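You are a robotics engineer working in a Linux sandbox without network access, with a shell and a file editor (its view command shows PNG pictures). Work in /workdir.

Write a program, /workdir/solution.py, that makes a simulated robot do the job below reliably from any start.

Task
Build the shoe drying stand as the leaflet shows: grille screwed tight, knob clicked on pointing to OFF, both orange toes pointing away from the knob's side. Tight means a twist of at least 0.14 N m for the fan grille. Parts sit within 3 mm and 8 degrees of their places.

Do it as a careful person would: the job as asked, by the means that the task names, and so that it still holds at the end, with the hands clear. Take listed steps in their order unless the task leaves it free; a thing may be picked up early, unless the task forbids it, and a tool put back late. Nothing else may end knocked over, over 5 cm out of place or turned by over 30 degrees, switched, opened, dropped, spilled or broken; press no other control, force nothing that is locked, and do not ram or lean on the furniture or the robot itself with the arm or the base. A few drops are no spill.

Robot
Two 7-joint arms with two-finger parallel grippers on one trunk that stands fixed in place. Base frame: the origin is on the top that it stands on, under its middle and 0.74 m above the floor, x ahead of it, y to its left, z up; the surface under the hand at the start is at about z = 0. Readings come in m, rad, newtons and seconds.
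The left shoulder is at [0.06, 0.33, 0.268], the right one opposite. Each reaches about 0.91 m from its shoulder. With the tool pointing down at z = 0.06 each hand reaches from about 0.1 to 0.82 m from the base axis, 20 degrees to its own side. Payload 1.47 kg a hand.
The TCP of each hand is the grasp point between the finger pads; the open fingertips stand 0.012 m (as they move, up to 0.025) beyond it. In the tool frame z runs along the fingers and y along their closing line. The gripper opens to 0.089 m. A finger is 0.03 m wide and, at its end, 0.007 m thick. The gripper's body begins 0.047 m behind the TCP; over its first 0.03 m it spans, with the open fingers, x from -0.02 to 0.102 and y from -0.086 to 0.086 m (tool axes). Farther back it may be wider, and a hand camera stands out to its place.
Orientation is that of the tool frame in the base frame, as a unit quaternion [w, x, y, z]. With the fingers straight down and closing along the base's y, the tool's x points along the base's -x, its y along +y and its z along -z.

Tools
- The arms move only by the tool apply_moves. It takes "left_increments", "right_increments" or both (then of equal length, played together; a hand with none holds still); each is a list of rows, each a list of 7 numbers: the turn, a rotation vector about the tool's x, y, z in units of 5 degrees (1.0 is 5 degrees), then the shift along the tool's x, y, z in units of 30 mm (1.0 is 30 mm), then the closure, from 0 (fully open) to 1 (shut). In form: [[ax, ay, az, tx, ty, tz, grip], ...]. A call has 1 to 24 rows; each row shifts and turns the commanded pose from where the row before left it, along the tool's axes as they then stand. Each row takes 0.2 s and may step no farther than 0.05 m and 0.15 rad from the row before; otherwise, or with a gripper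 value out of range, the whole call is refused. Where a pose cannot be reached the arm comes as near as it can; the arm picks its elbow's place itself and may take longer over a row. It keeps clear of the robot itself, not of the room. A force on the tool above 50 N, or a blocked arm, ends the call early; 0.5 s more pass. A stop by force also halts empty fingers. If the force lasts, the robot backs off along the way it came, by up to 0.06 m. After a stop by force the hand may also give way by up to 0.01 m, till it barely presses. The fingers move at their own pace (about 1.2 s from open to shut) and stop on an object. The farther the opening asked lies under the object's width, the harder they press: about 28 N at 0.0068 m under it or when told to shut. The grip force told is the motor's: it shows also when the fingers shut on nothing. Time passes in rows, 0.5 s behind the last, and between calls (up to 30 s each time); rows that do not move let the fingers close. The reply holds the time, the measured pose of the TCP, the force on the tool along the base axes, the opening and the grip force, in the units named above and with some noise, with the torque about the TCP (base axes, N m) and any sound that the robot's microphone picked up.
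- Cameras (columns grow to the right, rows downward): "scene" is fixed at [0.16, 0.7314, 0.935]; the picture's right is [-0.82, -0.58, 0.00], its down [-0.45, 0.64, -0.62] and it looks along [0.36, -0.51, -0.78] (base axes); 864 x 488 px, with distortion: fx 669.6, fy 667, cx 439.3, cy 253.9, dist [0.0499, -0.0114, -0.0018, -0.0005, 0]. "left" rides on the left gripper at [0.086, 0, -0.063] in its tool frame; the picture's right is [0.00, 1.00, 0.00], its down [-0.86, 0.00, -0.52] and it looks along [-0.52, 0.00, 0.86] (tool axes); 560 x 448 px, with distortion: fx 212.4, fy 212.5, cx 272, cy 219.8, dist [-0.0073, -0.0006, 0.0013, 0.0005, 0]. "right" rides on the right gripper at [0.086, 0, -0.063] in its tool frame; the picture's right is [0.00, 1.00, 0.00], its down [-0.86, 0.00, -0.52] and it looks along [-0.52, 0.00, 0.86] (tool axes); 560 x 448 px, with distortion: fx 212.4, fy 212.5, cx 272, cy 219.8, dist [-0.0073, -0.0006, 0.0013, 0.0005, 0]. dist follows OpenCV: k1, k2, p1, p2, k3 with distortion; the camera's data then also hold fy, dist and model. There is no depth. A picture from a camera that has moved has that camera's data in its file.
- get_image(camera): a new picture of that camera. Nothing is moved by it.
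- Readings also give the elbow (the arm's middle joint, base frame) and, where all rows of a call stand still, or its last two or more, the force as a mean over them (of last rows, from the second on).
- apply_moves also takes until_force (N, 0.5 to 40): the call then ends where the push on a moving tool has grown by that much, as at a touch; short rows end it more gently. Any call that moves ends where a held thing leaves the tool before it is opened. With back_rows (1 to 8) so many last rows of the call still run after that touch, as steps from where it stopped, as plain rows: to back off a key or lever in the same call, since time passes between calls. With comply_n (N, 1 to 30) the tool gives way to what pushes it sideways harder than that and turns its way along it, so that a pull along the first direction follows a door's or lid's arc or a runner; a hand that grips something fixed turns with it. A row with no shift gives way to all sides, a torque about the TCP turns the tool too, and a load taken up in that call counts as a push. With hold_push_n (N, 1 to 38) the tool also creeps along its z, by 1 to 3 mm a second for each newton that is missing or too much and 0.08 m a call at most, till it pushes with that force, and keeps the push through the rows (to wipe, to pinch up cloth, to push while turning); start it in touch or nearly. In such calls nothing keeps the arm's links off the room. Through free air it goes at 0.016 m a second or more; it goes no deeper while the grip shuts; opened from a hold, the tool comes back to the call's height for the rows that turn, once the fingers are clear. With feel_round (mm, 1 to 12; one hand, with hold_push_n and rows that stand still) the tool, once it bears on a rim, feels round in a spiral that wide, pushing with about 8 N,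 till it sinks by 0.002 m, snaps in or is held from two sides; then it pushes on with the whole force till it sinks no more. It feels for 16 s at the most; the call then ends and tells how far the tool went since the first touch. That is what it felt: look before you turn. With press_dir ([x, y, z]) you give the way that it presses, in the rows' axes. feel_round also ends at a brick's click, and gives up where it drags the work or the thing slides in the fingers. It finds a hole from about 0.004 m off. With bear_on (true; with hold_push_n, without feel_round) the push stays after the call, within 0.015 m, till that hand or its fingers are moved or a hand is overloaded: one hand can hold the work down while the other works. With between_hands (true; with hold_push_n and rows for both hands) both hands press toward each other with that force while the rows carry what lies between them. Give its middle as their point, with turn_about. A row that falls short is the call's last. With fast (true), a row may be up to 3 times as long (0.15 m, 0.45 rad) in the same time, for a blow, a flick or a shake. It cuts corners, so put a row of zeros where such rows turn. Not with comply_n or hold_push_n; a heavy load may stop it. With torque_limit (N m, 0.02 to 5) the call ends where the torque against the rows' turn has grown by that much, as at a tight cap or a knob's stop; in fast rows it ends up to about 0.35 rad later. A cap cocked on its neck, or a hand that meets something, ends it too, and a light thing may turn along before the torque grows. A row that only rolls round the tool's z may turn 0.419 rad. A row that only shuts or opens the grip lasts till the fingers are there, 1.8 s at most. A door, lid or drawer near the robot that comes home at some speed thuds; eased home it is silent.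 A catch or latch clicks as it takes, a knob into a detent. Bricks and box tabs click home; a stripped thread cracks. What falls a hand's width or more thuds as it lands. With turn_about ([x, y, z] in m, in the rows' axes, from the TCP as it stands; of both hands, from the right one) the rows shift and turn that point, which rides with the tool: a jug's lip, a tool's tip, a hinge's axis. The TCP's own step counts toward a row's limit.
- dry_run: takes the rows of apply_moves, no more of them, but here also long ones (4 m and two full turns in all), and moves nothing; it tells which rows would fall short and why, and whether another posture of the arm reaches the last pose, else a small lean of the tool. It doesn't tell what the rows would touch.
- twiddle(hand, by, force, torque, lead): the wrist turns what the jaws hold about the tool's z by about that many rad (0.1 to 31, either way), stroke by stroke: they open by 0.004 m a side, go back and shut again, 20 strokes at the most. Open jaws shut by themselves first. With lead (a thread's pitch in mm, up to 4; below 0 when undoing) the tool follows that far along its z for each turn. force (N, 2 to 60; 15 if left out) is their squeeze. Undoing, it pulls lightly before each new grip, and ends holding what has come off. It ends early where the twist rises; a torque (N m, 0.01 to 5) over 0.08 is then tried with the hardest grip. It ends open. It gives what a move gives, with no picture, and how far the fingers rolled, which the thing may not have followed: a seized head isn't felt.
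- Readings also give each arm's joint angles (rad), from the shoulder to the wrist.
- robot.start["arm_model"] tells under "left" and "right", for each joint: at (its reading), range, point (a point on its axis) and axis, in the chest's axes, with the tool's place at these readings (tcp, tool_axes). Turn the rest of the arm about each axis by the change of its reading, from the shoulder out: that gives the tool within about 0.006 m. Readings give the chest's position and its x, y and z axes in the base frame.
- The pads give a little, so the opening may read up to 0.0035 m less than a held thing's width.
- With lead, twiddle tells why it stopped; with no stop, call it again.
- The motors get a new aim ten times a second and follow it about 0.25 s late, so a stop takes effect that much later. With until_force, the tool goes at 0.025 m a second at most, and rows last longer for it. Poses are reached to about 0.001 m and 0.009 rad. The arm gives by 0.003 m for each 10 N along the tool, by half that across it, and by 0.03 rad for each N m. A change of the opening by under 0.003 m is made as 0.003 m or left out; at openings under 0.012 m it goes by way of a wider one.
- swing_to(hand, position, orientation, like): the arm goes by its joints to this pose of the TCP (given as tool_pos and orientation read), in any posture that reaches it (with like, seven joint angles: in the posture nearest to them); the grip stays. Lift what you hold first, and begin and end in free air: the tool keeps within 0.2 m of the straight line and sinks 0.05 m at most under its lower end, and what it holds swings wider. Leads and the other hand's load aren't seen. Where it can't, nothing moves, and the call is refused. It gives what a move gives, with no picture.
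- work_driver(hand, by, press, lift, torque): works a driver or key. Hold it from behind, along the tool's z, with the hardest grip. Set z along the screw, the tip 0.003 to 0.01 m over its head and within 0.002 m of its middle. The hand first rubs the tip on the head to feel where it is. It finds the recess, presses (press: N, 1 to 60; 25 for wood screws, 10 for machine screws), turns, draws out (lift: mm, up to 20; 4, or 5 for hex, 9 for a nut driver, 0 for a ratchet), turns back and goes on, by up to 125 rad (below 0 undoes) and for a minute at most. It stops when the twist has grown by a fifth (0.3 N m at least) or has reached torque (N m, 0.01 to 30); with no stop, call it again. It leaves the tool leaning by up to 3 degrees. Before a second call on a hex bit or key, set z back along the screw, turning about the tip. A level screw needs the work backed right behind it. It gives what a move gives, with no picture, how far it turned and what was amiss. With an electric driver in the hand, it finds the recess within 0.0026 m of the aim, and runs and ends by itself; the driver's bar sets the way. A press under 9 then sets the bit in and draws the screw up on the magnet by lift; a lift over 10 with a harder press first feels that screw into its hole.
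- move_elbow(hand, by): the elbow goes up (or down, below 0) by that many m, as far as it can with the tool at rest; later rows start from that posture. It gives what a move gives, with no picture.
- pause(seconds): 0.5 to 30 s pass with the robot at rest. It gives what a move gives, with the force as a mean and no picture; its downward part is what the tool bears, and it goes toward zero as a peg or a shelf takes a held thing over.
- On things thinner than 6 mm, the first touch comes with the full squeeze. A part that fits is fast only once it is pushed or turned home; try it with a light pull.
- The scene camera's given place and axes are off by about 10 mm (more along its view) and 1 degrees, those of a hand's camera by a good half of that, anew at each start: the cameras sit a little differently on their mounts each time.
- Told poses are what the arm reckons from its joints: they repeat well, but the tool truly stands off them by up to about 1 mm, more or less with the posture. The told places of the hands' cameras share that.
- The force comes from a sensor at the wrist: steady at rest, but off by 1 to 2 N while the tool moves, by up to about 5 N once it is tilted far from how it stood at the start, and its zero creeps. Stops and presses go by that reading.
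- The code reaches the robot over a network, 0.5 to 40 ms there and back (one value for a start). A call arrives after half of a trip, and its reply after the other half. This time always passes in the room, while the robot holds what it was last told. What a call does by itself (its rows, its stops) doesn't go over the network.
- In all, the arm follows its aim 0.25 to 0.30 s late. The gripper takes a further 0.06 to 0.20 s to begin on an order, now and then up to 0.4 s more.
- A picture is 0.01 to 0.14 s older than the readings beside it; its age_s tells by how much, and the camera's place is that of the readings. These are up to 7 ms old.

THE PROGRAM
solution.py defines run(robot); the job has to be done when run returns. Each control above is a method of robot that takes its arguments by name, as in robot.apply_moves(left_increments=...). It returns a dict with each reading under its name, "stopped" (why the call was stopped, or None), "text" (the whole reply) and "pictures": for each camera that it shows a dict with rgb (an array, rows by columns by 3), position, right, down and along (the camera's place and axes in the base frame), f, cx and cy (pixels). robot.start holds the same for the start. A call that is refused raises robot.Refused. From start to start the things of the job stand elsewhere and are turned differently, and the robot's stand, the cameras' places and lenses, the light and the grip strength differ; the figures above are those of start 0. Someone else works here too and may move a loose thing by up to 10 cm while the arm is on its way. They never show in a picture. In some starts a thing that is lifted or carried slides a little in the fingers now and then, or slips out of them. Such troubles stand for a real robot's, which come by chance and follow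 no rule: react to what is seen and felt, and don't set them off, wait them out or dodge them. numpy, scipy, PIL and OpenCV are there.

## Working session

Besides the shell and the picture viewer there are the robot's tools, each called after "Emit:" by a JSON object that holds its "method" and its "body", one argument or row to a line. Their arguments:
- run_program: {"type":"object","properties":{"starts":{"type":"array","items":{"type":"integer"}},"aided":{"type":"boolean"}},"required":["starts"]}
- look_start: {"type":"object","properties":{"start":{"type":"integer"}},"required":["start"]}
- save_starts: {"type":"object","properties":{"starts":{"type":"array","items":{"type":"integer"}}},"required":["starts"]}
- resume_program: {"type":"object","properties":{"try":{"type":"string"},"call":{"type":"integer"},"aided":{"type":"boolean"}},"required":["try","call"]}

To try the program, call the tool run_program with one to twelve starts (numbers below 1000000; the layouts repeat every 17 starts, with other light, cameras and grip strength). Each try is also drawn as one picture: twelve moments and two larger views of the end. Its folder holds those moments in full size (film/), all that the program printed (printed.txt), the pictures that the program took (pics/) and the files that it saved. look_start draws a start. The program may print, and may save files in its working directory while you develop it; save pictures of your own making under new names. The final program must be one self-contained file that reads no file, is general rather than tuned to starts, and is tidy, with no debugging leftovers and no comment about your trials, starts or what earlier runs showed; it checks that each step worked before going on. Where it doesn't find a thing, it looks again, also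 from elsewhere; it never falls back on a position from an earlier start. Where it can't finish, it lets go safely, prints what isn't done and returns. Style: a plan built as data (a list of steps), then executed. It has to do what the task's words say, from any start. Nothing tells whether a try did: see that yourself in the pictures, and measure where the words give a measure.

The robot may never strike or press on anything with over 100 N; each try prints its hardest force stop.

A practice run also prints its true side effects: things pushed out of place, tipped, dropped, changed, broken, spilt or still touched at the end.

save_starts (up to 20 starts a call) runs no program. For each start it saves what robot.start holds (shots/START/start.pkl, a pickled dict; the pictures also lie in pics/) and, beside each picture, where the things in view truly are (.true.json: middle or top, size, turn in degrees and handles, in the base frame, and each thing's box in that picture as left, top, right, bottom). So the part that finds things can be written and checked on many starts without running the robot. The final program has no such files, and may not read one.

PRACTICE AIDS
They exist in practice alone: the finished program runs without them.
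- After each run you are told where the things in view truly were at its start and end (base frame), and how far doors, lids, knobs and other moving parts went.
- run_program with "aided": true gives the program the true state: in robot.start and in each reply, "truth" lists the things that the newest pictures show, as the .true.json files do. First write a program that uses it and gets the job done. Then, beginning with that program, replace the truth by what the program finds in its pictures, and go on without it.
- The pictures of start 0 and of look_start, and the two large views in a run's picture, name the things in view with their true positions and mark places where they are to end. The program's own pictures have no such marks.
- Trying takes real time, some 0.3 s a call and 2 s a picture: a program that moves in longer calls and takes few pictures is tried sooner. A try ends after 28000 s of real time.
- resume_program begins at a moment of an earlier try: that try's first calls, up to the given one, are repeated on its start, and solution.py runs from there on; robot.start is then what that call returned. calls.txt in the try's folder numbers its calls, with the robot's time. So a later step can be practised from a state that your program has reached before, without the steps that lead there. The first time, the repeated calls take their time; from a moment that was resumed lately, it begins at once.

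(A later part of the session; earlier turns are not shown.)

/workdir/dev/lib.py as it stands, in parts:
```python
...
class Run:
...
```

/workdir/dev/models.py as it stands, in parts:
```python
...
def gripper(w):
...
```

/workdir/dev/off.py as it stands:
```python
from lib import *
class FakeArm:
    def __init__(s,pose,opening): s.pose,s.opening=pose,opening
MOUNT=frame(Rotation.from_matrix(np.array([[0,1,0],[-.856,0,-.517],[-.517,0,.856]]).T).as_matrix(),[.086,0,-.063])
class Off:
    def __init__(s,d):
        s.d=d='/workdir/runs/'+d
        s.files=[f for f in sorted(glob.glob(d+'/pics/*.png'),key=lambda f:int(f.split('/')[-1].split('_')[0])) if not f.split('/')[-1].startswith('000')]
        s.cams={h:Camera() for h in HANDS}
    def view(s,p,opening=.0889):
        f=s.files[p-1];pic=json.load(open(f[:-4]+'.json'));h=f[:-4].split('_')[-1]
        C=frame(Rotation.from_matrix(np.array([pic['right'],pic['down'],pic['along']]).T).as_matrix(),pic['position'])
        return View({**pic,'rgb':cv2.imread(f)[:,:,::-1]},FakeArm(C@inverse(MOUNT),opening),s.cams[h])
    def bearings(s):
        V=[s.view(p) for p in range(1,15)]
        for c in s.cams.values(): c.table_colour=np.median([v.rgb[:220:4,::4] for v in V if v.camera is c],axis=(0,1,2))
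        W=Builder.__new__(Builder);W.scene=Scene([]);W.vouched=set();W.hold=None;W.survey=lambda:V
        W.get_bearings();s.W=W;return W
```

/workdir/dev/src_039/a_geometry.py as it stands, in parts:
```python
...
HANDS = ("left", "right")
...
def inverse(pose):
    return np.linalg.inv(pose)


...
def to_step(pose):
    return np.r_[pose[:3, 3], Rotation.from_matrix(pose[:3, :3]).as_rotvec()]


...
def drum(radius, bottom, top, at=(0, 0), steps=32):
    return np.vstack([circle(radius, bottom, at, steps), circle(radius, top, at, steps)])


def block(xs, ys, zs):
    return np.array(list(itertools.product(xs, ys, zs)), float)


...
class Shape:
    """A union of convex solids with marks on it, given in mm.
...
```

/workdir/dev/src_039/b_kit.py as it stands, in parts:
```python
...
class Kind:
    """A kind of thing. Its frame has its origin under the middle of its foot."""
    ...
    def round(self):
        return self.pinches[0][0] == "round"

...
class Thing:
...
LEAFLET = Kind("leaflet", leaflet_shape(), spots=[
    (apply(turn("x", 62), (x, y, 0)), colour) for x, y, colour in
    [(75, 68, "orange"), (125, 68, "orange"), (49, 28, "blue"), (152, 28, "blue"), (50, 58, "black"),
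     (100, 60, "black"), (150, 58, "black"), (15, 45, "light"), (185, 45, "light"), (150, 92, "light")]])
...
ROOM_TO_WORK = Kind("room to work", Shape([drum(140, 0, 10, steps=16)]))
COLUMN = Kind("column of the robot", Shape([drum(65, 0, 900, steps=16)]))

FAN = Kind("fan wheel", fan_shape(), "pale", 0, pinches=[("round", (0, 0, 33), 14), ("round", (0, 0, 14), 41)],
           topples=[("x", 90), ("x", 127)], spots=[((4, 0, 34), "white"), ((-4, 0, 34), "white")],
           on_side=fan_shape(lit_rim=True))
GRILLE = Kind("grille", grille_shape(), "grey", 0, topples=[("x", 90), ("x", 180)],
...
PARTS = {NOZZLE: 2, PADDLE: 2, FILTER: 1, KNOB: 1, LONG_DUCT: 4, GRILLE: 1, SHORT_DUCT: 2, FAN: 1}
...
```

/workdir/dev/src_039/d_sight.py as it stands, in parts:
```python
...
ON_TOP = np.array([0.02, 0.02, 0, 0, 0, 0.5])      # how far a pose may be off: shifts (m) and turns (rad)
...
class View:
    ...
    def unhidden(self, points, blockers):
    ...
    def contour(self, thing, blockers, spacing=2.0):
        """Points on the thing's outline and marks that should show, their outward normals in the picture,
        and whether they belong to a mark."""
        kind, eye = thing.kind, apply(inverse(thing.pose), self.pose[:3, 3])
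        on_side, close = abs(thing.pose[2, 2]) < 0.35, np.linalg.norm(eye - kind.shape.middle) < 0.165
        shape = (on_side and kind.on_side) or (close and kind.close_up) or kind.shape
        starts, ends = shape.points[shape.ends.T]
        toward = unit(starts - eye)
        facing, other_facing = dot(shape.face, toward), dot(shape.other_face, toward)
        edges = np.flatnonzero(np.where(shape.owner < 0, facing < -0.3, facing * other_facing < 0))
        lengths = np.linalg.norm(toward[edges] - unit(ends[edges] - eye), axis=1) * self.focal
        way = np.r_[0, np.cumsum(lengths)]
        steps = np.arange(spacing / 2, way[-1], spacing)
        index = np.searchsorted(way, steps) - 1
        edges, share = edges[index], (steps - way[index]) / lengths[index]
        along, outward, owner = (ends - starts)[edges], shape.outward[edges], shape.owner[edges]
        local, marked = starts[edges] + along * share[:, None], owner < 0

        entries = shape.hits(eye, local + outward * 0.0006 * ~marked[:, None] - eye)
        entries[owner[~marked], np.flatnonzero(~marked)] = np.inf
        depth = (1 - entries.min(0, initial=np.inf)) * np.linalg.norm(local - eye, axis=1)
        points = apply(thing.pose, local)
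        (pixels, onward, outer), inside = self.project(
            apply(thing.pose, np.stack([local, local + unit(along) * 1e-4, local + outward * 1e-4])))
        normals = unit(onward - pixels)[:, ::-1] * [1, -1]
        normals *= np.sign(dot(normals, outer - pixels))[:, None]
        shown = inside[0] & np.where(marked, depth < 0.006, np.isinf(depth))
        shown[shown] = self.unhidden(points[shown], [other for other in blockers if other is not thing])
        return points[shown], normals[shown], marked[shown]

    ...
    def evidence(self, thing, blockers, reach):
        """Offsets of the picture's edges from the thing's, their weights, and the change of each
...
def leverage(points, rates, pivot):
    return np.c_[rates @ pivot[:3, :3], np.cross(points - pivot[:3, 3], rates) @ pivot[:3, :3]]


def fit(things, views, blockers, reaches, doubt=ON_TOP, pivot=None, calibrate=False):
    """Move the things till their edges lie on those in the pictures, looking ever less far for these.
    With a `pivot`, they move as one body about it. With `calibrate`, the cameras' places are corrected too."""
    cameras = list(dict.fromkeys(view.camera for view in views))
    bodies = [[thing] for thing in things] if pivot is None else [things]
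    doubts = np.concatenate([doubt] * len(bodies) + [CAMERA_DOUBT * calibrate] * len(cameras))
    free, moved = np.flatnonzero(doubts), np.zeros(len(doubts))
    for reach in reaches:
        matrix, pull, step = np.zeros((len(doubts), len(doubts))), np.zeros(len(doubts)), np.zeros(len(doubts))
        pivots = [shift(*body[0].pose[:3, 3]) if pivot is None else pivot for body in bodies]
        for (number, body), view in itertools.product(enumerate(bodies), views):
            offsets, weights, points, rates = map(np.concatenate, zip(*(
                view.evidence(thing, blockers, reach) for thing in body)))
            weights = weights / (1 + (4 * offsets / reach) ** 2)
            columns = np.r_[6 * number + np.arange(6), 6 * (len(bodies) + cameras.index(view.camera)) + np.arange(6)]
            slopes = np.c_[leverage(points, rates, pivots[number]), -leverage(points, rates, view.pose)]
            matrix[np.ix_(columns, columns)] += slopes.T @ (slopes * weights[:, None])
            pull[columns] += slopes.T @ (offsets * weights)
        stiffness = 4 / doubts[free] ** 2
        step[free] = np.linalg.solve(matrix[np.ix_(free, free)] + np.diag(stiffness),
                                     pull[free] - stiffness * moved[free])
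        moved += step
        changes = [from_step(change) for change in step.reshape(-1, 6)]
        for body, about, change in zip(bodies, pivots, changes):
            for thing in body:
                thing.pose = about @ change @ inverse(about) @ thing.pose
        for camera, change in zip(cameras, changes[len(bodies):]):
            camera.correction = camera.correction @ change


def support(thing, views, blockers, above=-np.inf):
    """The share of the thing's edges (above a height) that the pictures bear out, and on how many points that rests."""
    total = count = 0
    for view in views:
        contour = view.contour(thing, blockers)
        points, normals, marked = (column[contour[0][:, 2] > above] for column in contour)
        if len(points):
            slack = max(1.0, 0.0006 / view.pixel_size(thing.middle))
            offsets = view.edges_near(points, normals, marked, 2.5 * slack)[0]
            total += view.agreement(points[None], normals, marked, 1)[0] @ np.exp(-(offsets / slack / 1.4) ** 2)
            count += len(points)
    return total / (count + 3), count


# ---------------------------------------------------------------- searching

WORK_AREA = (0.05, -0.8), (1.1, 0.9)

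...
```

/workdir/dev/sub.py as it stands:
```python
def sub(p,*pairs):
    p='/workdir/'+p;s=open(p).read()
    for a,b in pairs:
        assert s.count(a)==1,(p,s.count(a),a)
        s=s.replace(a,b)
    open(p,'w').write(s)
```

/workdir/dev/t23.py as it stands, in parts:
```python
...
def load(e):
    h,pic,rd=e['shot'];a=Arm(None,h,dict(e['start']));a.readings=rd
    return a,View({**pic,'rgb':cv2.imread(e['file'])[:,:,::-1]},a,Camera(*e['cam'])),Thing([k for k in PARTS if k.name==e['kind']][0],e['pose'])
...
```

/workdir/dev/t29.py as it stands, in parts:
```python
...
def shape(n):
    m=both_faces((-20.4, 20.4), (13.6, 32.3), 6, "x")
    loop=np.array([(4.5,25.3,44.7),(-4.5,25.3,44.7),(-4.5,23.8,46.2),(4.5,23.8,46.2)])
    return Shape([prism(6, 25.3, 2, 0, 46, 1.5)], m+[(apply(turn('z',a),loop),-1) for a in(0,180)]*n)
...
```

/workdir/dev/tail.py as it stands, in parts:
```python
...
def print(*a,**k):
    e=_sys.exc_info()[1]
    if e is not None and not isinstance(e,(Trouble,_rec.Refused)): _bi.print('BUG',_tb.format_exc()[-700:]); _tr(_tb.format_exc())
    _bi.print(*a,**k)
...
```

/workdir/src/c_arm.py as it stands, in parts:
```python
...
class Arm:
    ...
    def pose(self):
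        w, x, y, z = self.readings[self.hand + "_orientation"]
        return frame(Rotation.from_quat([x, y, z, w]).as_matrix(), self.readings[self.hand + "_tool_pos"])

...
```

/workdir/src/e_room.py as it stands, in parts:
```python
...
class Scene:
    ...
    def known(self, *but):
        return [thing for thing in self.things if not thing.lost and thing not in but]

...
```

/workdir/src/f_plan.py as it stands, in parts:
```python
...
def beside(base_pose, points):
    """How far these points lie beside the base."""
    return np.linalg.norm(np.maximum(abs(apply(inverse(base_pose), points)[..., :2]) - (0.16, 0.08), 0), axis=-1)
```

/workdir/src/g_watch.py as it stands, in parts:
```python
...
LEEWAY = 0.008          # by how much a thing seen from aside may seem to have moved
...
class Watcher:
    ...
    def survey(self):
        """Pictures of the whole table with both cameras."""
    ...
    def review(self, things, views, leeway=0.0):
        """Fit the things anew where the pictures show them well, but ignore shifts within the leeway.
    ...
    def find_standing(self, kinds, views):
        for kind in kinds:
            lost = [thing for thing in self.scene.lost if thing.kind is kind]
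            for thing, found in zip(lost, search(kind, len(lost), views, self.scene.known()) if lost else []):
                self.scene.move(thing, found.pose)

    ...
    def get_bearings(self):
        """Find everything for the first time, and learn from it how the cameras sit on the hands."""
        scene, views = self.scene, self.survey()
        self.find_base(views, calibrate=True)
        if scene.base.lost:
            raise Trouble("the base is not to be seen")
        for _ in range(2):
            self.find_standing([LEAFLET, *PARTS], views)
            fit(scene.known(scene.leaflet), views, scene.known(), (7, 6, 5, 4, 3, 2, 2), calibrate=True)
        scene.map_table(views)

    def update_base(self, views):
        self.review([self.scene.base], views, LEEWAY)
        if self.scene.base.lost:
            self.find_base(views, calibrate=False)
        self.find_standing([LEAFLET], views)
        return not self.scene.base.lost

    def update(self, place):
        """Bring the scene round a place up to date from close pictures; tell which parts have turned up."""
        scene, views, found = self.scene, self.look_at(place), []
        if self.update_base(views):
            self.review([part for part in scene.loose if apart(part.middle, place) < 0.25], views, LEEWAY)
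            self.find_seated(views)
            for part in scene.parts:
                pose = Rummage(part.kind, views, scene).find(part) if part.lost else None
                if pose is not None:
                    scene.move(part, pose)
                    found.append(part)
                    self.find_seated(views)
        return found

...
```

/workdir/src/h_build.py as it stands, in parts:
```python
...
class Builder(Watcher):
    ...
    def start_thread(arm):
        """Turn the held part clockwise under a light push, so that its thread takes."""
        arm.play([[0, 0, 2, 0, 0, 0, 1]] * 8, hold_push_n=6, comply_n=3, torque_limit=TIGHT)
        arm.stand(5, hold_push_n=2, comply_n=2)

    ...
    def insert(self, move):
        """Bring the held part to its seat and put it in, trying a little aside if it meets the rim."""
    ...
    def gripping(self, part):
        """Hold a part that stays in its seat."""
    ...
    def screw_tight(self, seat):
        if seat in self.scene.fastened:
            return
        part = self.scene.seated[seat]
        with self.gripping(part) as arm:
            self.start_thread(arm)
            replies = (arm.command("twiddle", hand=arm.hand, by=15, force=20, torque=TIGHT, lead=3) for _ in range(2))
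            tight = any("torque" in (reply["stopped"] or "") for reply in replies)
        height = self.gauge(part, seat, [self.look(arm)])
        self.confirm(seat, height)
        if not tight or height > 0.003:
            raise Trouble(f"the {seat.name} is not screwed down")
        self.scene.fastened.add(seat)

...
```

```bash
cd /workdir && cp -r src dev/src_047 && cat dev/calib2.py && python - <<'EOF'
import sys;sys.path.insert(0,'dev')
from sub import sub
sub('src/b_kit.py',('''COLUMN = Kind("column of the robot", Shape([drum(65, 0, 900, steps=16)]))
''','''COLUMN = Kind("column of the robot", Shape([drum(65, 0, 900, steps=16)]))
OPEN_FINGERS = Kind("ends of the open fingers", Shape([
    np.vstack([block((-14.5, 15), (side * 44.75, side * y), (z,)) for y, z in [(51.9, 10.8), (53.5, -23)]])
    for side in (1, -1)]))
'''))
sub('src/d_sight.py',('''        shown[shown] = self.unhidden(points[shown], [other for other in blockers if other is not thing])
''','''        if kind is OPEN_FINGERS:
            shown &= local[:, 2] > shape.points[:, 2].min() + 0.001     # they go on where this shape ends
        else:
            shown[shown] = self.unhidden(points[shown], [other for other in blockers if other is not thing])
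'''),
('''def fit(things, views, blockers, reaches, doubt=ON_TOP, pivot=None, calibrate=False):
    """Move the things till their edges lie on those in the pictures, looking ever less far for these.
    With a `pivot`, they move as one body about it. With `calibrate`, the cameras' places are corrected too."""
''','''def fit(things, views, blockers, reaches, doubt=ON_TOP, pivot=None, calibrate=False, by_fingers=False):
    """Move the things till their edges lie on those in the pictures, looking ever less far for these.
    With a `pivot`, they move as one body about it. With `calibrate`, the cameras' places are corrected too;
    with `by_fingers`, the open fingers count toward that, which needs a good guess to begin with."""
'''),
('''        for (number, body), view in itertools.product(enumerate(bodies), views):
            offsets, weights, points, rates = map(np.concatenate, zip(*(
                view.evidence(thing, blockers, reach) for thing in body)))
            weights = weights / (1 + (4 * offsets / reach) ** 2)
            columns = np.r_[6 * number + np.arange(6), 6 * (len(bodies) + cameras.index(view.camera)) + np.arange(6)]
            slopes = np.c_[leverage(points, rates, pivots[number]), -leverage(points, rates, view.pose)]
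            matrix[np.ix_(columns, columns)] += slopes.T @ (slopes * weights[:, None])
            pull[columns] += slopes.T @ (offsets * weights)
''','''        for view in views:
            fingers = [Thing(OPEN_FINGERS, view.gripper.pose)]
            for number, body in enumerate(bodies + [fingers] * by_fingers):
                offsets, weights, points, rates = map(np.concatenate, zip(*(
                    view.evidence(thing, blockers, reach) for thing in body)))
                weights = weights / (1 + (4 * offsets / reach) ** 2)
                columns = 6 * (len(bodies) + cameras.index(view.camera)) + np.arange(6)
                slopes = -leverage(points, rates, view.pose)
                if body is not fingers:
                    columns = np.r_[columns, 6 * number + np.arange(6)]
                    slopes = np.c_[slopes, leverage(points, rates, pivots[number])]
                matrix[np.ix_(columns, columns)] += slopes.T @ (slopes * weights[:, None])
                pull[columns] += slopes.T @ (offsets * weights)
'''))
sub('src/g_watch.py',('''        for _ in range(2):
            self.find_standing([LEAFLET, *PARTS], views)
            fit(scene.known(scene.leaflet), views, scene.known(), (7, 6, 5, 4, 3, 2, 2), calibrate=True)
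''','''        for by_fingers in (False, True):
            self.find_standing([LEAFLET, *PARTS], views)
            fit(scene.known(scene.leaflet), views, scene.known(), (7, 6, 5, 4, 3, 2, 2),
                calibrate=True, by_fingers=by_fingers)
'''))
EOF
cat src/e_room.py | sed -n 1,111p
```

```text
from off import *
def one(d):
    cv2.setNumThreads(1)
    O=Off(d)
    if len(O.files)<30: return
    W=O.bearings();sc=W.scene;V=W.survey()
    s=f"{d} lost {len(sc.lost)} yaw {heading(sc.base.pose):.0f} base {support(sc.base,V,sc.known())[0]:.2f} mean {np.mean([support(t,V,sc.known())[0] for t in sc.known(sc.leaflet)]):.2f}"
    n=len(O.files)-('scene' in O.files[-1]);V=[O.view(p,.03) for p in range(n-3,n+1)];free=list(sc.parts)
    for seat in SEATS:
        p=next(q for q in free if q.kind is seat.kind);free.remove(p);p.pose=seat.pose(sc.base);p.lost=False;sc.seated[seat]=p
    sc.fastened|={GRILLE_SEAT,KNOB_SEAT};sc.base.lost=True;W.find_base(V,False)
    s+=f" | built: lost {sc.base.lost} yaw {heading(sc.base.pose):.0f}"
    if not sc.base.lost:
        W.review([sc.base],V)
        for seat in [*PADDLE_SEATS,*NOZZLE_SEATS,FILTER_SEAT]:
            p=sc.seated[seat];g=W.gauge(p,seat,V);s+=f" {g*1000:.1f}/{apart(p.pose[:3,3],seat.pose(sc.base)[:3,3])*1000:.1f}"
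    print(s,flush=True)
if __name__=='__main__':
    from multiprocessing import Pool
    ds=[os.path.basename(d) for pat in sys.argv[1:] for d in sorted(glob.glob('/workdir/runs/'+pat))]
    Pool(2).map(one,ds,1)


# ---------------------------------------------------------------- what stands where

CELL, CORNER, CELLS = 0.0025, np.array([-0.3, -1.0]), np.array([600, 800])
MARGINS = np.array([0.003, 0.006, 0.010, 0.015, 0.022])


def cell_of(points):
    cells = ((points[..., :2] - CORNER) / CELL).round().astype(int).clip(0, CELLS - 1)
    return cells[..., 0], cells[..., 1]


@functools.lru_cache(maxsize=200)
def heights_of(kind, pose):
    """The patch of the map that a thing covers, and its heights there, widened by each of the margins."""
    pose = np.reshape(pose, (4, 4))
    points = apply(pose, kind.shape.points)
    patch = tuple(map(slice, cell_of(points.min(0) - 0.03), cell_of(points.max(0) + 0.03)))
    i, j = np.mgrid[patch]
    eyes = np.c_[CORNER + np.c_[i.ravel(), j.ravel()] * CELL, np.ones(i.size)]
    depths = kind.shape.hits(apply(inverse(pose), eyes), -pose[2, :3]).min(0, initial=2)
    heights = (1 - depths).reshape(i.shape).astype(np.float32)
    distances = np.hypot(*np.ogrid[-10:11, -10:11]) * CELL
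    return patch, np.dstack([cv2.dilate(heights, (distances < margin + CELL / 4).astype(np.uint8)) + float(margin)
                             for margin in MARGINS])


class Relief:
    """A map of the heights that a hand has to stay above."""

    def __init__(self, things):
        self.heights = np.full((*CELLS, len(MARGINS)), 0.002, np.float32)
        for thing in things:
            patch, heights = heights_of(thing.kind, tuple(thing.pose.ravel()))
            np.maximum(self.heights[patch], heights, out=self.heights[patch])

    def margins_kept(self, arm, polar, cloud):
        """For each pose, how many of the margins the forearm and a cloud on the tool keep."""
        result = []
        for part in np.array_split(polar, len(polar) // 100 + 1):
            tools = arm.poses(part)
            points = np.hstack([cloud @ tools[:, :3, :3].swapaxes(1, 2) + tools[:, None, :3, 3], arm.forearm(part)])
            result.append((points[..., 2:] > self.heights[cell_of(points)]).all(1).sum(1))
        return np.concatenate(result)


class Scene:
    """The things on the table as they were last seen, and how far the work has come."""

    def __init__(self, arms):
        self.base, self.leaflet = Thing(BASE, shift(z=-1), lost=True), Thing(LEAFLET, shift(z=-1), lost=True)
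        self.parts = [Thing(kind, shift(z=-1), lost=True) for kind, count in PARTS.items() for _ in range(count)]
        self.robot = [Thing(COLUMN, np.eye(4))] + [Thing(COLUMN, shift(*arm.shoulder[:2])) for arm in arms]
        self.seated, self.fastened = {}, set()
        self.table = None

    @property
    def things(self):
        return [self.base, self.leaflet, *self.parts]

    @property
    def lost(self):
        return [thing for thing in self.things if thing.lost]

    @property
    def loose(self):
        return [part for part in self.parts if not part.lost and part not in self.seated.values()]

    def known(self, *but):
        return [thing for thing in self.things if not thing.lost and thing not in but]

    def is_open(self, seat):
        return seat not in self.seated and (seat.on is None or seat.on in self.seated)

    def obstacles(self, *but):
        """What a hand has to keep clear of. A lost part may yet stand where it stood, or on a seat open to it."""
        fixed = [self.base, self.leaflet, Thing(WALL, self.leaflet.pose), *self.robot]
        fixed += [Thing(seat.kind, seat.pose(self.base) @ shift(z=seat.entry * MM)) for seat in SEATS
                  if self.is_open(seat) and any(thing.kind is seat.kind for thing in self.lost)]
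        parts = [part for part in self.parts if not part.lost or part.middle[2] < DECK * MM]
        return [thing for thing in fixed + parts if thing not in but]

    def assembly(self):
        """The base and what is seated on it, each just where it belongs."""
        return [Thing(BASE, self.base.pose)] + [
            Thing(seat.kind, seat.pose(self.base) @ shift(z=0 if seat in self.fastened else seat.proud * MM))
            for seat in self.seated]

    def move(self, thing, pose):
        """Note a new pose; what is seated goes along with the base."""
        if thing is self.base:
            for part in self.seated.values():
                part.pose = pose @ inverse(thing.pose) @ part.pose
        thing.pose, thing.lost = pose, False

    def unseat(self, seat):
        """Note that a part, and all that is stacked on it, has to be mounted anew."""
        del self.seated[seat]
        self.fastened.discard(seat)
        for other in [other for other in self.seated if other.on is seat]:
            self.unseat(other)

    def map_table(self, views):
        """Note where there is table: between the things, and wherever its colour shows."""
        seen = Volume(views, self.known(), (CORNER, CORNER + CELLS * CELL), 4 * CELL).layer(0, "table")
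        self.table = (cv2.resize(seen.astype(np.float32), CELLS[::-1]) > 0.8).astype(np.uint8)
        feet = np.vstack([apply(thing.pose, thing.kind.shape.points) for thing in self.known(self.leaflet)])
        among = cv2.fillConvexPoly(np.zeros_like(self.table), cv2.convexHull(np.column_stack(cell_of(feet)[::-1])), 1)
        beyond = cv2.distanceTransform(1 - among, cv2.DIST_L2, 5) * CELL
        self.table = (ndimage.binary_fill_holes(self.table | (beyond < 0.02)) & (beyond < 0.25)).astype(np.uint8)
```

```bash
cd /workdir && grep -n "def beside" -A6 src/*.py && python - <<'EOF'
import sys;sys.path.insert(0,'dev')
from sub import sub
sub('src/g_watch.py',('''    def update_base(self, views):
        self.review([self.scene.base], views, LEEWAY)
''','''    def update_base(self, views, leeway=LEEWAY):
        self.review([self.scene.base], views, leeway)
'''),
('''        if self.update_base(views):
            self.review([part for''','''        if self.update_base(views, LEEWAY * (beside(scene.base.pose, place) > 0.01)):
            self.review([part for'''))
sub('src/h_build.py',('''        part = self.scene.seated[seat]
        with self.gripping(part) as arm:
            self.start_thread(arm)
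''','''        part = self.scene.seated[seat]
        height_before = (part.pose - seat.pose(self.scene.base))[2, 3]
        with self.gripping(part) as arm:
            self.start_thread(arm)
'''),('''if not tight or height > 0.003:''','''if not tight or height > max(0.003, height_before - 0.004):'''))
EOF
cat > dev/t42.py <<'EOF'
from off import *
F=pickle.load(open('fingers.pkl','rb'))
S=np.array([1e3,1e3,1e3,57.3,57.3,57.3])
def one(d):
    cv2.setNumThreads(1)
    O=Off(d);W=O.bearings();sc=W.scene;V=W.survey();out=[]
    s=f"{d} lost {len(sc.lost)} base {support(sc.base,V,sc.known())[0]:.2f} mean {np.mean([support(t,V,sc.known())[0] for t in sc.known(sc.leaflet)]):.2f}"
    for h in HANDS:
        s+=f" | {h} fing {np.mean([support(Thing(OPEN_FINGERS,v.gripper.pose),[v],[])[0] for v in V if v.camera is O.cams[h]]):.2f}"
        for f in F:
            if f['d']==d and f['h']==h:
                e=to_step(f['mount']@O.cams[h].correction@inverse(f['mount']@f['true']))*S;out.append(e);s+=f" {e[:3].round(1)}"
    print(s,flush=True);return out
if __name__=='__main__':
    from multiprocessing import Pool
    ds=[os.path.basename(d) for pat in sys.argv[1:] for d in sorted(glob.glob('/workdir/runs/'+pat)) if len(glob.glob(d+'/pics/*.png'))>30]
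    E=np.array(sum(Pool(2).map(one,ds,1),[]))
    if len(E): print(E.mean(0),E.std(0),abs(E).max(0))
EOF
cd dev; python - <<'EOF'
from off import *
F=pickle.load(open('fingers.pkl','rb'))
S=np.array([1e3,1e3,1e3,57.3,57.3,57.3])
E=np.array([to_step(f['mount']@inverse(MOUNT))*S for f in F]);print(E.mean(0),E.std(0))
EOF
```

```text
src/f_plan.py:335:def beside(base_pose, points):
src/f_plan.py-336-    """How far these points lie beside the base."""
src/f_plan.py-337-    return np.linalg.norm(np.maximum(abs(apply(inverse(base_pose), points)[..., :2]) - (0.16, 0.08), 0), axis=-1)
[-0.25  0.17 -0.01 -0.01  0.02 -0.01] [0.3  0.48 0.23 0.06 0.07 0.07]
```

```bash
cd /workdir/dev; python - <<'EOF'
from off import *
S=np.array([1e3,1e3,1e3,57.3,57.3,57.3])
for d in '047_start147','047_start146':
    R=Run(d)
    for p in range(1,19):
        v=R.view(p);print(p,R.shots[p-1][0],to_step(inverse(v.gripper.pose)@v.told@inverse(MOUNT))*S,R.shots[p-1][1].get('age_s'))
    print([ (n,list(r)) for n,kw,r in R.L if n=='get_image'][0])
EOF
cat ../src/c_arm.py
```

```text
1 left [ 0.04 -0.51 -0.2   0.    0.06 -0.02] 0.104
2 left [ 0.15 -0.54 -0.34 -0.01 -0.01 -0.01] 0.086
3 left [-0.13 -0.19 -0.16  0.03 -0.06  0.07] 0.09
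4 left [-0.08 -0.3  -0.34 -0.   -0.01  0.06] 0.097
5 left [-0.2  -0.26 -0.14  0.09  0.07 -0.  ] 0.111
6 left [ 0.12 -0.19 -0.04  0.06  0.07 -0.04] 0.099
7 left [-0.02 -0.33 -0.09 -0.03  0.04 -0.02] 0.105
8 right [-0.36  0.58  0.17  0.    0.09  0.02] 0.106
9 right [-0.38  0.73 -0.12  0.08  0.13  0.04] 0.101
10 right [-0.79  0.75 -0.4   0.   -0.09  0.03] 0.092
11 right [-0.83  0.42 -0.   -0.01 -0.07  0.04] 0.108
12 right [-0.61  0.6  -0.06 -0.04  0.03  0.  ] 0.102
13 right [-0.67  0.98 -0.12 -0.03  0.   -0.04] 0.09
14 right [-0.71  0.59  0.08 -0.03  0.06  0.1 ] 0.106
15 right [-0.47  0.91 -0.24 -0.01  0.01  0.02] 0.113
16 right [-0.69  0.75 -0.11  0.06 -0.05  0.02] 0.1
17 right [-0.77  0.37  0.23  0.01 -0.06 -0.07] 0.106
18 right [-0.5   0.35 -0.37  0.11 -0.06  0.04] 0.105
('get_image', ['stopped', 'text', 'taken', 'truth', 'pictures'])
1 left [ 0.2  -0.36  0.02  0.04  0.01 -0.06] 0.014
2 left [-0.12 -0.2  -0.05  0.02  0.   -0.05] 0.035
3 left [ 0.08 -0.04 -0.07 -0.09  0.02 -0.09] 0.044
4 left [ 0.02 -0.36 -0.21 -0.05 -0.06  0.07] 0.029
5 left [ 0.05 -0.44 -0.33  0.04  0.   -0.03] 0.028
6 left [ 0.13 -0.02 -0.16 -0.03 -0.07 -0.11] 0.04
7 left [-0.05 -0.25 -0.17  0.02  0.01 -0.07] 0.035
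8 right [-0.48  0.57  0.07  0.04 -0.04  0.02] 0.026
9 right [-0.39  0.79  0.03 -0.02 -0.07 -0.  ] 0.034
10 right [-0.69  0.73 -0.24  0.05 -0.09 -0.1 ] 0.043
11 right [-0.56  0.95  0.01 -0.06 -0.01 -0.07] 0.028
12 right [-0.48  0.65  0.04  0.01  0.08 -0.04] 0.014
13 right [-0.46  0.91  0.17 -0.08 -0.02 -0.08] 0.026
14 right [-0.55  0.76 -0.29  0.08 -0.02 -0.1 ] 0.031
15 right [-0.63  0.88 -0.15 -0.06 -0.15 -0.13] 0.038
16 right [-0.47  0.8   0.07 -0.04 -0.08  0.01] 0.027
17 right [-0.62  0.69  0.06  0.03 -0.05 -0.05] 0.03
18 right [-0.78  0.69 -0.43 -0.03 -0.05  0.  ] 0.04
('get_image', ['stopped', 'text', 'taken', 'truth', 'pictures'])


# ---------------------------------------------------------------- moving an arm

FULL_OPENING = 0.0889
STRETCH = 0.640
FLIP = turn("x", 180)
RADIUS, AZIMUTH, HEIGHT, ROLL = 0, 1, 2, 5
PARKED, AHEAD, AT_REST = (0.3, 65, 0.36), (0.46, -10, 0.38), (0.3, 5, 0.4)      # for the left arm


class Trouble(Exception):
    """Something did not go as planned; the step has to be planned anew from what is seen."""


class Arm:
    """One arm. Its ways are laid out in polar form about its shoulder:
    radius, azimuth, height, two angles of lean, and the roll of the camera away from outward.
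    """

    def __init__(self, robot, hand, readings):
        self.robot, self.hand, self.readings = robot, hand, readings
        self.side = 1 if hand == "left" else -1
        chest = frame(np.array(readings["chest axes"]).T, readings["chest position"])
        self.shoulder = apply(chest, readings["arm_model"][hand]["point"][1])
        self.joint_ranges = np.array(readings["arm_model"][hand]["range"])
        x, y, z = apply(inverse(self.pose), readings["pictures"][hand]["position"]) / MM
        self.camera_shape = Shape([np.vstack([block((x - 22, x + 32), (y - 24, y + 24), (z + 19, z - 40)),
                                              block((30,), (-15, 15), (-110, -150))])])
        self.closure = 0.0
        self.sounds = ""

    @property
    def pose(self):
        w, x, y, z = self.readings[self.hand + "_orientation"]
        return frame(Rotation.from_quat([x, y, z, w]).as_matrix(), self.readings[self.hand + "_tool_pos"])

    @property
    def opening(self):
        return self.readings[self.hand + "_opening"]

    @property
    def joints(self):
        return self.readings[self.hand + "_joint angles"]

    @property
    def at_its_end(self):
        """Whether a joint can turn no farther."""
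        return abs(self.joint_ranges.T - self.joints).min() < 0.05

    @property
    def turned_over(self):
        """Whether the forearm has rolled onto its back."""
        return abs(self.joints[4]) > 1.6

    @property
    def wound_up(self):
        """Whether the work has twisted the arm far, or bent the wrist over backward."""
        return abs(self.joints[0]) > 2.2 or abs(self.joints[2]) > 1.3 or self.turned_over or self.joints[5] < 0.2

    @property
    def drawn_back(self):
        """Whether the upper arm leans back; stretching out from there winds it up."""
        return self.joints[1] < -0.45

    @property
    def here(self):
        """The present pose in polar form, with the roll wound as the wrist is."""
        polar = self.polar(self.pose)
        wrist = self.side * np.degrees(self.joints[4] + self.joints[6])
        polar[ROLL] = wrist + wrap(polar[ROLL] - wrist)
        return polar

    def station(self, radius, azimuth, height):
        return np.array([radius, self.side * azimuth, height, 0, 0, np.clip(self.here[ROLL], -120, 120)])

    def cloud(self, opening):
        """Points all over the hand and its camera, in the tool's frame."""
        return np.vstack([hand_shape(round(opening / MM)).cloud, self.camera_shape.cloud])

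    def polar(self, poses):
        x, y = np.moveaxis(poses[..., :2, 3] - self.shoulder[:2], -1, 0)
        azimuth = np.arctan2(y, x)
        local = spin(-azimuth[..., None] * [0, 0, 1]) @ poses[..., :3, :3] @ FLIP[:3, :3]
        up = local[..., 2]
        lean = unit(np.cross([0, 0, 1], up)) * np.arccos(np.clip(up[..., 2:], -1, 1))
        rest = spin(-lean) @ local
        roll = np.arctan2(rest[..., 1, 0], rest[..., 0, 0])
        return np.stack([np.hypot(x, y), np.degrees(azimuth), poses[..., 2, 3],
                         np.degrees(lean[..., 0]), np.degrees(lean[..., 1]), np.degrees(roll)], -1)

    def poses(self, polar):
        angle = np.radians(polar)
        result = np.zeros(polar.shape[:-1] + (4, 4))
        result[..., :3, :3] = (spin(angle[..., [AZIMUTH]] * [0, 0, 1]) @ spin(angle[..., 3:] * [1, 1, 0])
                               @ spin(angle[..., [ROLL]] * [0, 0, 1]) @ FLIP[:3, :3])
        result[..., 0, 3] = self.shoulder[0] + polar[..., RADIUS] * np.cos(angle[..., AZIMUTH])
        result[..., 1, 3] = self.shoulder[1] + polar[..., RADIUS] * np.sin(angle[..., AZIMUTH])
        result[..., 2, 3], result[..., 3, 3] = polar[..., HEIGHT], 1
        return result

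    @staticmethod
    def wrist_offset(polar):
        """From the TCP to the wrist's centre: outward, sideways, up."""
        up = spin(np.radians(polar[..., 3:]) * [1, 1, 0])[..., 2]
        return 0.247 * up + 0.076 * unit(up * up[..., :1] - [1, 0, 0])

    def forearm(self, polar):
        """Points along the lowest line that the underside of forearm and wrist can take."""
        wrist = self.wrist_offset(polar) + polar[:, [RADIUS, RADIUS, HEIGHT]] * [1, 0, 1]
        elbow = np.array([0.16, 0, self.shoulder[2] + 0.03])
        line = wrist[:, None] + (elbow - wrist)[:, None] * np.linspace(0, 0.7, 14)[:, None]
        up = spin(np.radians(polar[:, 3:]) * [1, 1, 0])[..., 2]
        hanging = wrist - self.wrist_offset(polar) + 0.247 * up + 0.076 * (up * up[:, 2:] - [0, 0, 1])
        line = np.hstack([line, hanging[:, None], wrist[:, None] + [(0.045, 0, 0.02), (-0.045, 0, 0.02)]])
        girth = [(0, -0.06), (0.04, -0.045), (-0.04, -0.045), (0.085, -0.015), (-0.085, -0.015)]
        points = np.hstack([line + (0, across, down) for across, down in girth])
        return points @ spin(-np.radians(polar[:, [AZIMUTH]]) * [0, 0, 1]) + self.shoulder * [1, 1, 0]

    def radius_range(self, polar):
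        """The least and the greatest radius at which this height and lean can be had."""
        out, across, up = np.moveaxis(self.wrist_offset(polar), -1, 0)
        rise = polar[..., HEIGHT] + up - self.shoulder[2]
        return 0.14 - out, np.sqrt(np.maximum(STRETCH ** 2 - across ** 2 - rise ** 2, 0)) - out

    def within_reach(self, polar, rise=0.0):
        result = np.array(polar, float)
        result[..., HEIGHT] += rise
        result[..., RADIUS] = np.clip(result[..., RADIUS], *self.radius_range(result))
        return result

    def leg(self, start, end, step=0.04):
        """Polar waypoints from start to end, each no more than a row from the one before."""
        fine = self.within_reach(np.linspace(start, end, 41))
        poses = self.poses(fine)
        moved = np.linalg.norm(np.diff(poses[:, :3, 3], axis=0), axis=1)
        turned = np.linalg.norm(np.diff(poses[:, :3, :3], axis=0), axis=(1, 2)) / np.sqrt(2)
        rows = np.r_[0, np.cumsum(np.maximum(moved / step, turned / 0.125) + 1e-6)]
        marks = np.linspace(0, rows[-1], int(np.ceil(rows[-1])) + 1)[1:]
        return np.stack([np.interp(marks, rows, column) for column in fine.T], -1)

    def command(self, control, **arguments):
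        reply = getattr(self.robot, control)(**arguments)
        self.readings.update(reply)
        self.sounds += "".join(line for line in reply["text"].splitlines() if line.startswith("heard"))
        return reply

    def rows(self, poses):
        steps = [to_step(inverse(a) @ b) for a, b in zip([self.pose, *poses], poses)]
        return [np.r_[np.degrees(step[3:]) / 5, step[:3] / 0.03, self.closure].tolist() for step in steps]

    def play(self, rows, **options):
        return self.command("apply_moves", **{self.hand + "_increments": rows}, **options)

    def stand(self, count, **options):
        return self.play([[0.0] * 6 + [self.closure]] * count, **options)

    def push(self, force, count):
        """Push along the fingers for so many rows, giving way sideways; then take the push off again."""
        self.stand(count, hold_push_n=force, comply_n=2)
        self.stand(5, hold_push_n=1, comply_n=2)

    def is_at(self, pose):
        distance, angle = gap(self.pose, pose)
        return distance < 0.006 and angle < 1.4

    def follow(self, waypoints, **options):
        """Move through free air; being stopped or falling short is trouble."""
        for part in np.array_split(self.poses(waypoints), -(-len(waypoints) // 24)):
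            reply = self.play(self.rows(list(part)), **options)
            stopped = reply["stopped"]
            if not (stopped or "leant" in reply["text"] or self.is_at(part[-1])) and gap(self.pose, part[-1])[0] < 0.02:
                stopped = self.go(part[-1], **options)["stopped"]
            if stopped or not self.is_at(part[-1]):
                raise Trouble(f"the {self.hand} arm {(stopped or 'fell short').split(';')[0]}")

    def lower(self, pose):
        """Go down to a pose on which nothing should be touched."""
        self.follow(self.leg(self.here, self.polar(pose), 0.01), until_force=6)

    def rise(self, height, **options):
        self.follow(self.leg(self.here, self.within_reach(self.here, height), 0.02), **options)

    def could_follow(self, legs):
        """Ask the robot whether it could take these legs one after the other."""
        marks = np.vstack([leg[::-8][::-1] for leg in legs])[-24:]
        reply = self.robot.dry_run(**{self.hand + "_increments": self.rows(list(self.poses(marks)))})
        return "fall short" not in reply["text"]

    def go(self, target, step=0.02, **options):
        """A short straight move."""
        start = self.pose
        distance, angle = gap(start, target)
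        count = min(int(max(distance / step, angle / 7)) + 1, 24)
        return self.play(self.rows([blend(start, target, (i + 1) / count) for i in range(count)]), **options)

    def swing(self, polar):
        """Go by the joints to an upright pose, into the posture that has the elbow on top."""
        pose, angle = self.poses(polar), np.radians(polar) * self.side
        self.command("swing_to", hand=self.hand, position=pose[:3, 3].tolist(),
                     orientation=np.roll(Rotation.from_matrix(pose[:3, :3]).as_quat(), 1).tolist(),
                     like=[-angle[AZIMUTH], 0, 0, 1.7, 0, 1.5, angle[ROLL]])

    def set_opening(self, width):
        self.closure = float(np.clip(1 - width / FULL_OPENING, 0, 1))
        return self.stand(1)
```

```bash
cd /workdir/dev; python - <<'EOF'
from sub import sub
import os;os.chdir('/workdir')
sub('dev/t42.py',("O=Off(d);W=O.bearings()","O=Off(d)\n    if os.path.exists(O.d+'/rec.pkl'):\n        R=Run(d);R.cams=O.cams;O.view=R.view\n    W=O.bearings()"))
EOF
time python t42.py '047*' '046_start145' '029_start11[45]' '043_start136'
```

```text
047_start146 lost 0 base 0.67 mean 0.73 | left fing 0.79 [-0.4  0.2 -0.2] | right fing 0.77 [-0.6 -0.8 -0.1]
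047_start147 lost 0 base 0.50 mean 0.62 | left fing 0.72 [ 0.4 -1.  -0.2] | right fing 0.55 [-0.2  0.4 -2. ]
047_start149 lost 0 base 0.58 mean 0.65 | left fing 0.76 [-0.  -0.1 -0.1] | right fing 0.76 [0.  0.1 0. ]
047_start148 lost 0 base 0.62 mean 0.70 | left fing 0.72 [ 0.6 -0.2 -0.3] | right fing 0.77 [ 0.2  0.1 -0.1]
047_start150 lost 0 base 0.65 mean 0.72 | left fing 0.79 [-0.   0.1 -0.2] | right fing 0.75 [-0.1 -0.2 -0.4]
047_start151 lost 0 base 0.65 mean 0.68 | left fing 0.80 [ 0.5 -0.6 -0.7] | right fing 0.80 [ 0.1 -0.5  0.1]
029_start114 lost 0 base 0.64 mean 0.70 | left fing 0.63 [ 0.4 -0.8 -0.6] | right fing 0.72 [ 0.3  0.3 -0.7]
046_start145 lost 0 base 0.68 mean 0.64 | left fing 0.72 [ 0.3 -0.2 -0.5] | right fing 0.60 [-0.1  0.1 -1.1]
029_start115 lost 0 base 0.58 mean 0.67 | left fing 0.74 [ 0.   0.2 -0.3] | right fing 0.57 [-1.  -0.8 -0.1]
043_start136 lost 0 base 0.67 mean 0.67 | left fing 0.79 [ 0.5  0.5 -1.2] | right fing 0.76 [-0.1  0.4 -0.3]
[ 0.04 -0.14 -0.45 -0.03 -0.02  0.1 ] [0.39 0.46 0.5  0.06 0.06 0.07] [1.04 1.03 2.05 0.15 0.11 0.3 ]
real	1m0.207s
user	1m56.780s
sys	0m0.568s
```

```bash
cd /workdir; python - <<'EOF'
import sys;sys.path.insert(0,'dev')
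from sub import sub
sub('src/d_sight.py',('''                if body is not fingers:
                    columns''','''                if body is fingers:
                    weights *= 10       # the work is done at their distance, not at the table's
                else:
                    columns'''))
EOF
cd dev; time python t42.py '029*' '03*' '04*' 2>&1 | cut -c1-150
```

```text
029_start108 lost 0 base 0.70 mean 0.73 | left fing 0.78 [0.1 0.2 0. ] | right fing 0.82 [ 0.4 -0.3 -0.4]
029_start109 lost 0 base 0.62 mean 0.68 | left fing 0.76 [ 0.1 -0.4 -0.3] | right fing 0.83 [ 0.5 -0.3  0.4]
029_start110 lost 0 base 0.56 mean 0.64 | left fing 0.80 [ 0.6 -0.8 -0.4] | right fing 0.78 [ 1.4  0.2 -1.4]
029_start111 lost 0 base 0.69 mean 0.66 | left fing 0.79 [-0.4  0.3  0.4] | right fing 0.79 [ 0.8 -0.  -0.2]
029_start112 lost 0 base 0.61 mean 0.67 | left fing 0.80 [ 0.1 -0.1  0.1] | right fing 0.72 [ 0.1 -0.1 -0.1]
029_start113 lost 0 base 0.59 mean 0.70 | left fing 0.76 [ 0.9  0.4 -1. ] | right fing 0.80 [0.3 1.6 0.7]
029_start114 lost 0 base 0.62 mean 0.68 | left fing 0.70 [ 0.3 -0.9  0.3] | right fing 0.77 [ 0.2  0.2 -0.1]
029_start115 lost 0 base 0.54 mean 0.65 | left fing 0.75 [-0.   0.2  0. ] | right fing 0.73 [-1.2 -0.9  1.3]
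029_start117 lost 0 base 0.61 mean 0.65 | left fing 0.75 [ 0.3 -0.3 -0.3] | right fing 0.79 [0.2 0.1 0.3]
029_start116 lost 0 base 0.60 mean 0.67 | left fing 0.77 [ 0.8  0.2 -0.6] | right fing 0.78 [-0.6 -0.   0.2]
029_start118 lost 0 base 0.61 mean 0.66 | left fing 0.76 [ 0.7 -0.1 -0.5] | right fing 0.78 [0.1 0.3 0.4]
030_start119 lost 0 base 0.67 mean 0.66 | left fing 0.78 [-0.1 -0.3  0.6] | right fing 0.80 [ 0.5 -0.3  0.3]
030_start120 lost 0 base 0.71 mean 0.72 | left fing 0.80 [ 0.9 -0.3 -0.3] | right fing 0.82 [ 0.5 -0.1 -0.3]
030_start121 lost 0 base 0.66 mean 0.70 | left fing 0.78 [-0.  -0.   0.1] | right fing 0.80 [ 0.4 -0.  -0.1]
030_start122 lost 0 base 0.74 mean 0.71 | left fing 0.78 [ 0.1 -0.2  0.1] | right fing 0.77 [ 0.2 -0.3 -0.3]
030_start123 lost 0 base 0.52 mean 0.65 | left fing 0.70 [ 0.1  0.2 -0. ] | right fing 0.78 [ 0.3 -0.4 -0.1]
030_start124 lost 0 base 0.62 mean 0.67 | left fing 0.84 [ 0.3  0.2 -0.1] | right fing 0.79 [ 0.1 -0.   0.8]
030_start125 lost 0 base 0.68 mean 0.73 | left fing 0.75 [-0.3 -0.2 -0.3] | right fing 0.76 [ 0.2 -0.4  0.1]
030_start126 lost 0 base 0.61 mean 0.66 | left fing 0.72 [0.2 0.1 0.1] | right fing 0.83 [ 0.2 -0.   0.4]
031_start110 lost 0 base 0.56 mean 0.64 | left fing 0.80 | right fing 0.79
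031_start113 lost 0 base 0.59 mean 0.71 | left fing 0.76 | right fing 0.81
031_start116 lost 0 base 0.63 mean 0.69 | left fing 0.77 | right fing 0.78
031_start119 lost 0 base 0.67 mean 0.66 | left fing 0.82 | right fing 0.82
032_start110 lost 0 base 0.58 mean 0.64 | left fing 0.82 | right fing 0.75
032_start113 lost 0 base 0.59 mean 0.70 | left fing 0.76 | right fing 0.83
032_start116 lost 0 base 0.64 mean 0.71 | left fing 0.78 | right fing 0.78
033_start40 lost 0 base 0.60 mean 0.66 | left fing 0.85 | right fing 0.74
032_start119 lost 0 base 0.68 mean 0.66 | left fing 0.79 | right fing 0.80
033_start41 lost 0 base 0.59 mean 0.64 | left fing 0.79 | right fing 0.85
033_start42 lost 0 base 0.63 mean 0.67 | left fing 0.77 | right fing 0.84
033_start43 lost 0 base 0.69 mean 0.66 | left fing 0.86 | right fing 0.82
033_start44 lost 0 base 0.61 mean 0.66 | left fing 0.76 | right fing 0.82
033_start45 lost 0 base 0.56 mean 0.66 | left fing 0.78 | right fing 0.87
033_start47 lost 0 base 0.56 mean 0.63 | left fing 0.76 | right fing 0.81
033_start48 lost 0 base 0.61 mean 0.69 | left fing 0.80 | right fing 0.80
033_start49 lost 0 base 0.54 mean 0.58 | left fing 0.79 | right fing 0.83
033_start50 lost 0 base 0.53 mean 0.59 | left fing 0.82 | right fing 0.81
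033_start51 lost 1 base 0.76 mean 0.74 | left fing 0.82 | right fing 0.80
034_start40 lost 0 base 0.59 mean 0.66 | left fing 0.83 | right fing 0.71
038_start127 lost 0 base 0.63 mean 0.69 | left fing 0.82 [ 0.5 -0.  -0.2] | right fing 0.73 [ 0.2  0.  -0.2]
038_start128 lost 0 base 0.71 mean 0.68 | left fing 0.83 [-0.2  0.4 -0. ] | right fing 0.74 [ 0.  -0.2 -0.5]
038_start129 lost 0 base 0.63 mean 0.68 | left fing 0.76 [-0.1  0.1  0.1] | right fing 0.72 [-0.3 -0.2  0.1]
038_start130 lost 0 base 0.54 mean 0.67 | left fing 0.70 [ 0.   0.  -0.3] | right fing 0.78 [ 0.2 -1.1 -0.1]
038_start131 lost 0 base 0.55 mean 0.66 | left fing 0.75 [-0.4  0.  -0. ] | right fing 0.76 [-0.  -0.4  0.4]
038_start40 lost 0 base 0.61 mean 0.66 | left fing 0.81 | right fing 0.71
039_start52 lost 0 base 0.71 mean 0.72 | left fing 0.86 | right fing 0.82
039_start53 lost 0 base 0.66 mean 0.70 | left fing 0.79 | right fing 0.81
039_start54 lost 0 base 0.75 mean 0.71 | left fing 0.76 | right fing 0.83
039_start55 lost 0 base 0.52 mean 0.65 | left fing 0.76 | right fing 0.84
039_start56 lost 0 base 0.66 mean 0.71 | left fing 0.81 | right fing 0.83
039_start57 lost 0 base 0.64 mean 0.70 | left fing 0.85 | right fing 0.84
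040_start58 lost 0 base 0.60 mean 0.66 | left fing 0.82 | right fing 0.87
040_start59 lost 0 base 0.59 mean 0.66 | left fing 0.85 | right fing 0.76
040_start60 lost 0 base 0.75 mean 0.70 | left fing 0.77 | right fing 0.77
040_start61 lost 0 base 0.61 mean 0.67 | left fing 0.84 | right fing 0.80
040_start62 lost 0 base 0.56 mean 0.68 | left fing 0.78 | right fing 0.86
040_start63 lost 0 base 0.55 mean 0.63 | left fing 0.78 | right fing 0.76
041_start64 lost 0 base 0.61 mean 0.68 | left fing 0.80 | right fing 0.83
041_start65 lost 0 base 0.58 mean 0.68 | left fing 0.81 | right fing 0.84
041_start66 lost 0 base 0.65 mean 0.70 | left fing 0.84 | right fing 0.76
041_start67 lost 0 base 0.63 mean 0.70 | left fing 0.77 | right fing 0.78
041_start68 lost 0 base 0.66 mean 0.65 | left fing 0.82 | right fing 0.84
043_start132 lost 0 base 0.58 mean 0.64 | left fing 0.77 [-0.4 -0.1  0.2] | right fing 0.79 [-0.3 -0.4  1. ]
043_start133 lost 0 base 0.67 mean 0.72 | left fing 0.76 [ 0.4 -0.1 -0.4] | right fing 0.74 [ 0.1 -0.2  0. ]
043_start134 lost 0 base 0.66 mean 0.68 | left fing 0.80 [ 0.2  0.3 -0.2] | right fing 0.77 [ 0.5 -0.  -0.4]
043_start135 lost 0 base 0.61 mean 0.66 | left fing 0.73 [-0.1 -0.   0.5] | right fing 0.74 [ 0.4 -0.3 -0.1]
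043_start136 lost 0 base 0.66 mean 0.66 | left fing 0.80 [ 0.4  0.5 -1. ] | right fing 0.78 [-0.1  0.4 -0. ]
043_start67 lost 0 base 0.64 mean 0.70 | left fing 0.74 [-0.1  0.1  0.4] | right fing 0.76 [ 0.3  0.6 -0.5]
044_start137 lost 0 base 0.65 mean 0.69 | left fing 0.80 [ 0.3 -0.  -0.1] | right fing 0.81 [0.4 0.2 0.1]
044_start138 lost 0 base 0.66 mean 0.70 | left fing 0.81 [ 0.3 -0.4 -0.1] | right fing 0.83 [0.  0.2 0.1]
044_start139 lost 0 base 0.70 mean 0.67 | left fing 0.84 | right fing 0.76
044_start140 lost 0 base 0.58 mean 0.69 | left fing 0.76 | right fing 0.84
044_start141 lost 0 base 0.63 mean 0.68 | left fing 0.79 [ 0.  -0.2  0.1] | right fing 0.75 [-0.1 -0.2  0.6]
044_start67 lost 0 base 0.64 mean 0.69 | left fing 0.74 | right fing 0.77
046_start139 lost 0 base 0.69 mean 0.66 | left fing 0.82 [-0.3  0.4 -0. ] | right fing 0.71 [-0.2 -0.2  0.5]
046_start140 lost 0 base 0.56 mean 0.69 | left fing 0.76 [0.3 0.3 0.2] | right fing 0.84 [ 0.7 -0.2 -0.1]
046_start142 lost 0 base 0.63 mean 0.67 | left fing 0.74 [ 0.4 -0.  -0.4] | right fing 0.74 [ 0.5 -0.  -0. ]
046_start143 lost 0 base 0.60 mean 0.66 | left fing 0.79 [ 0.6  0.1 -0.3] | right fing 0.82 [ 0.4 -0.1  0.2]
046_start145 lost 0 base 0.63 mean 0.61 | left fing 0.77 [ 0.2 -0.3  0.1] | right fing 0.79 [-0.2  0.1  0.7]
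046_start144 lost 0 base 0.61 mean 0.68 | left fing 0.81 [0.4 0.  0. ] | right fing 0.73 [ 0.2 -0.4 -0. ]
047_start146 lost 0 base 0.67 mean 0.73 | left fing 0.81 [-0.4  0.2  0. ] | right fing 0.78 [-0.6 -0.8  0.1]
047_start147 lost 0 base 0.46 mean 0.59 | left fing 0.74 [ 0.3 -1.1  0.1] | right fing 0.81 [-0.3  0.3  0.4]
047_start149 lost 0 base 0.58 mean 0.65 | left fing 0.77 [-0.1 -0.   0.2] | right fing 0.76 [0.  0.1 0.1]
047_start148 lost 0 base 0.62 mean 0.70 | left fing 0.73 [ 0.7 -0.2 -0.3] | right fing 0.78 [0.2 0.1 0.1]
047_start150 lost 0 base 0.65 mean 0.71 | left fing 0.80 [-0.   0.  -0.1] | right fing 0.76 [-0.1 -0.3 -0.1]
047_start151 lost 0 base 0.64 mean 0.68 | left fing 0.80 [ 0.6 -0.6 -0.8] | right fing 0.80 [ 0.1 -0.5  0.2]
[ 0.16 -0.07  0.   -0.02 -0.04  0.01] [0.38 0.37 0.41 0.04 0.05 0.07] [1.35 1.58 1.38 0.16 0.16 0.22]
real	8m52.308s
user	17m26.886s
sys	0m3.458s
```

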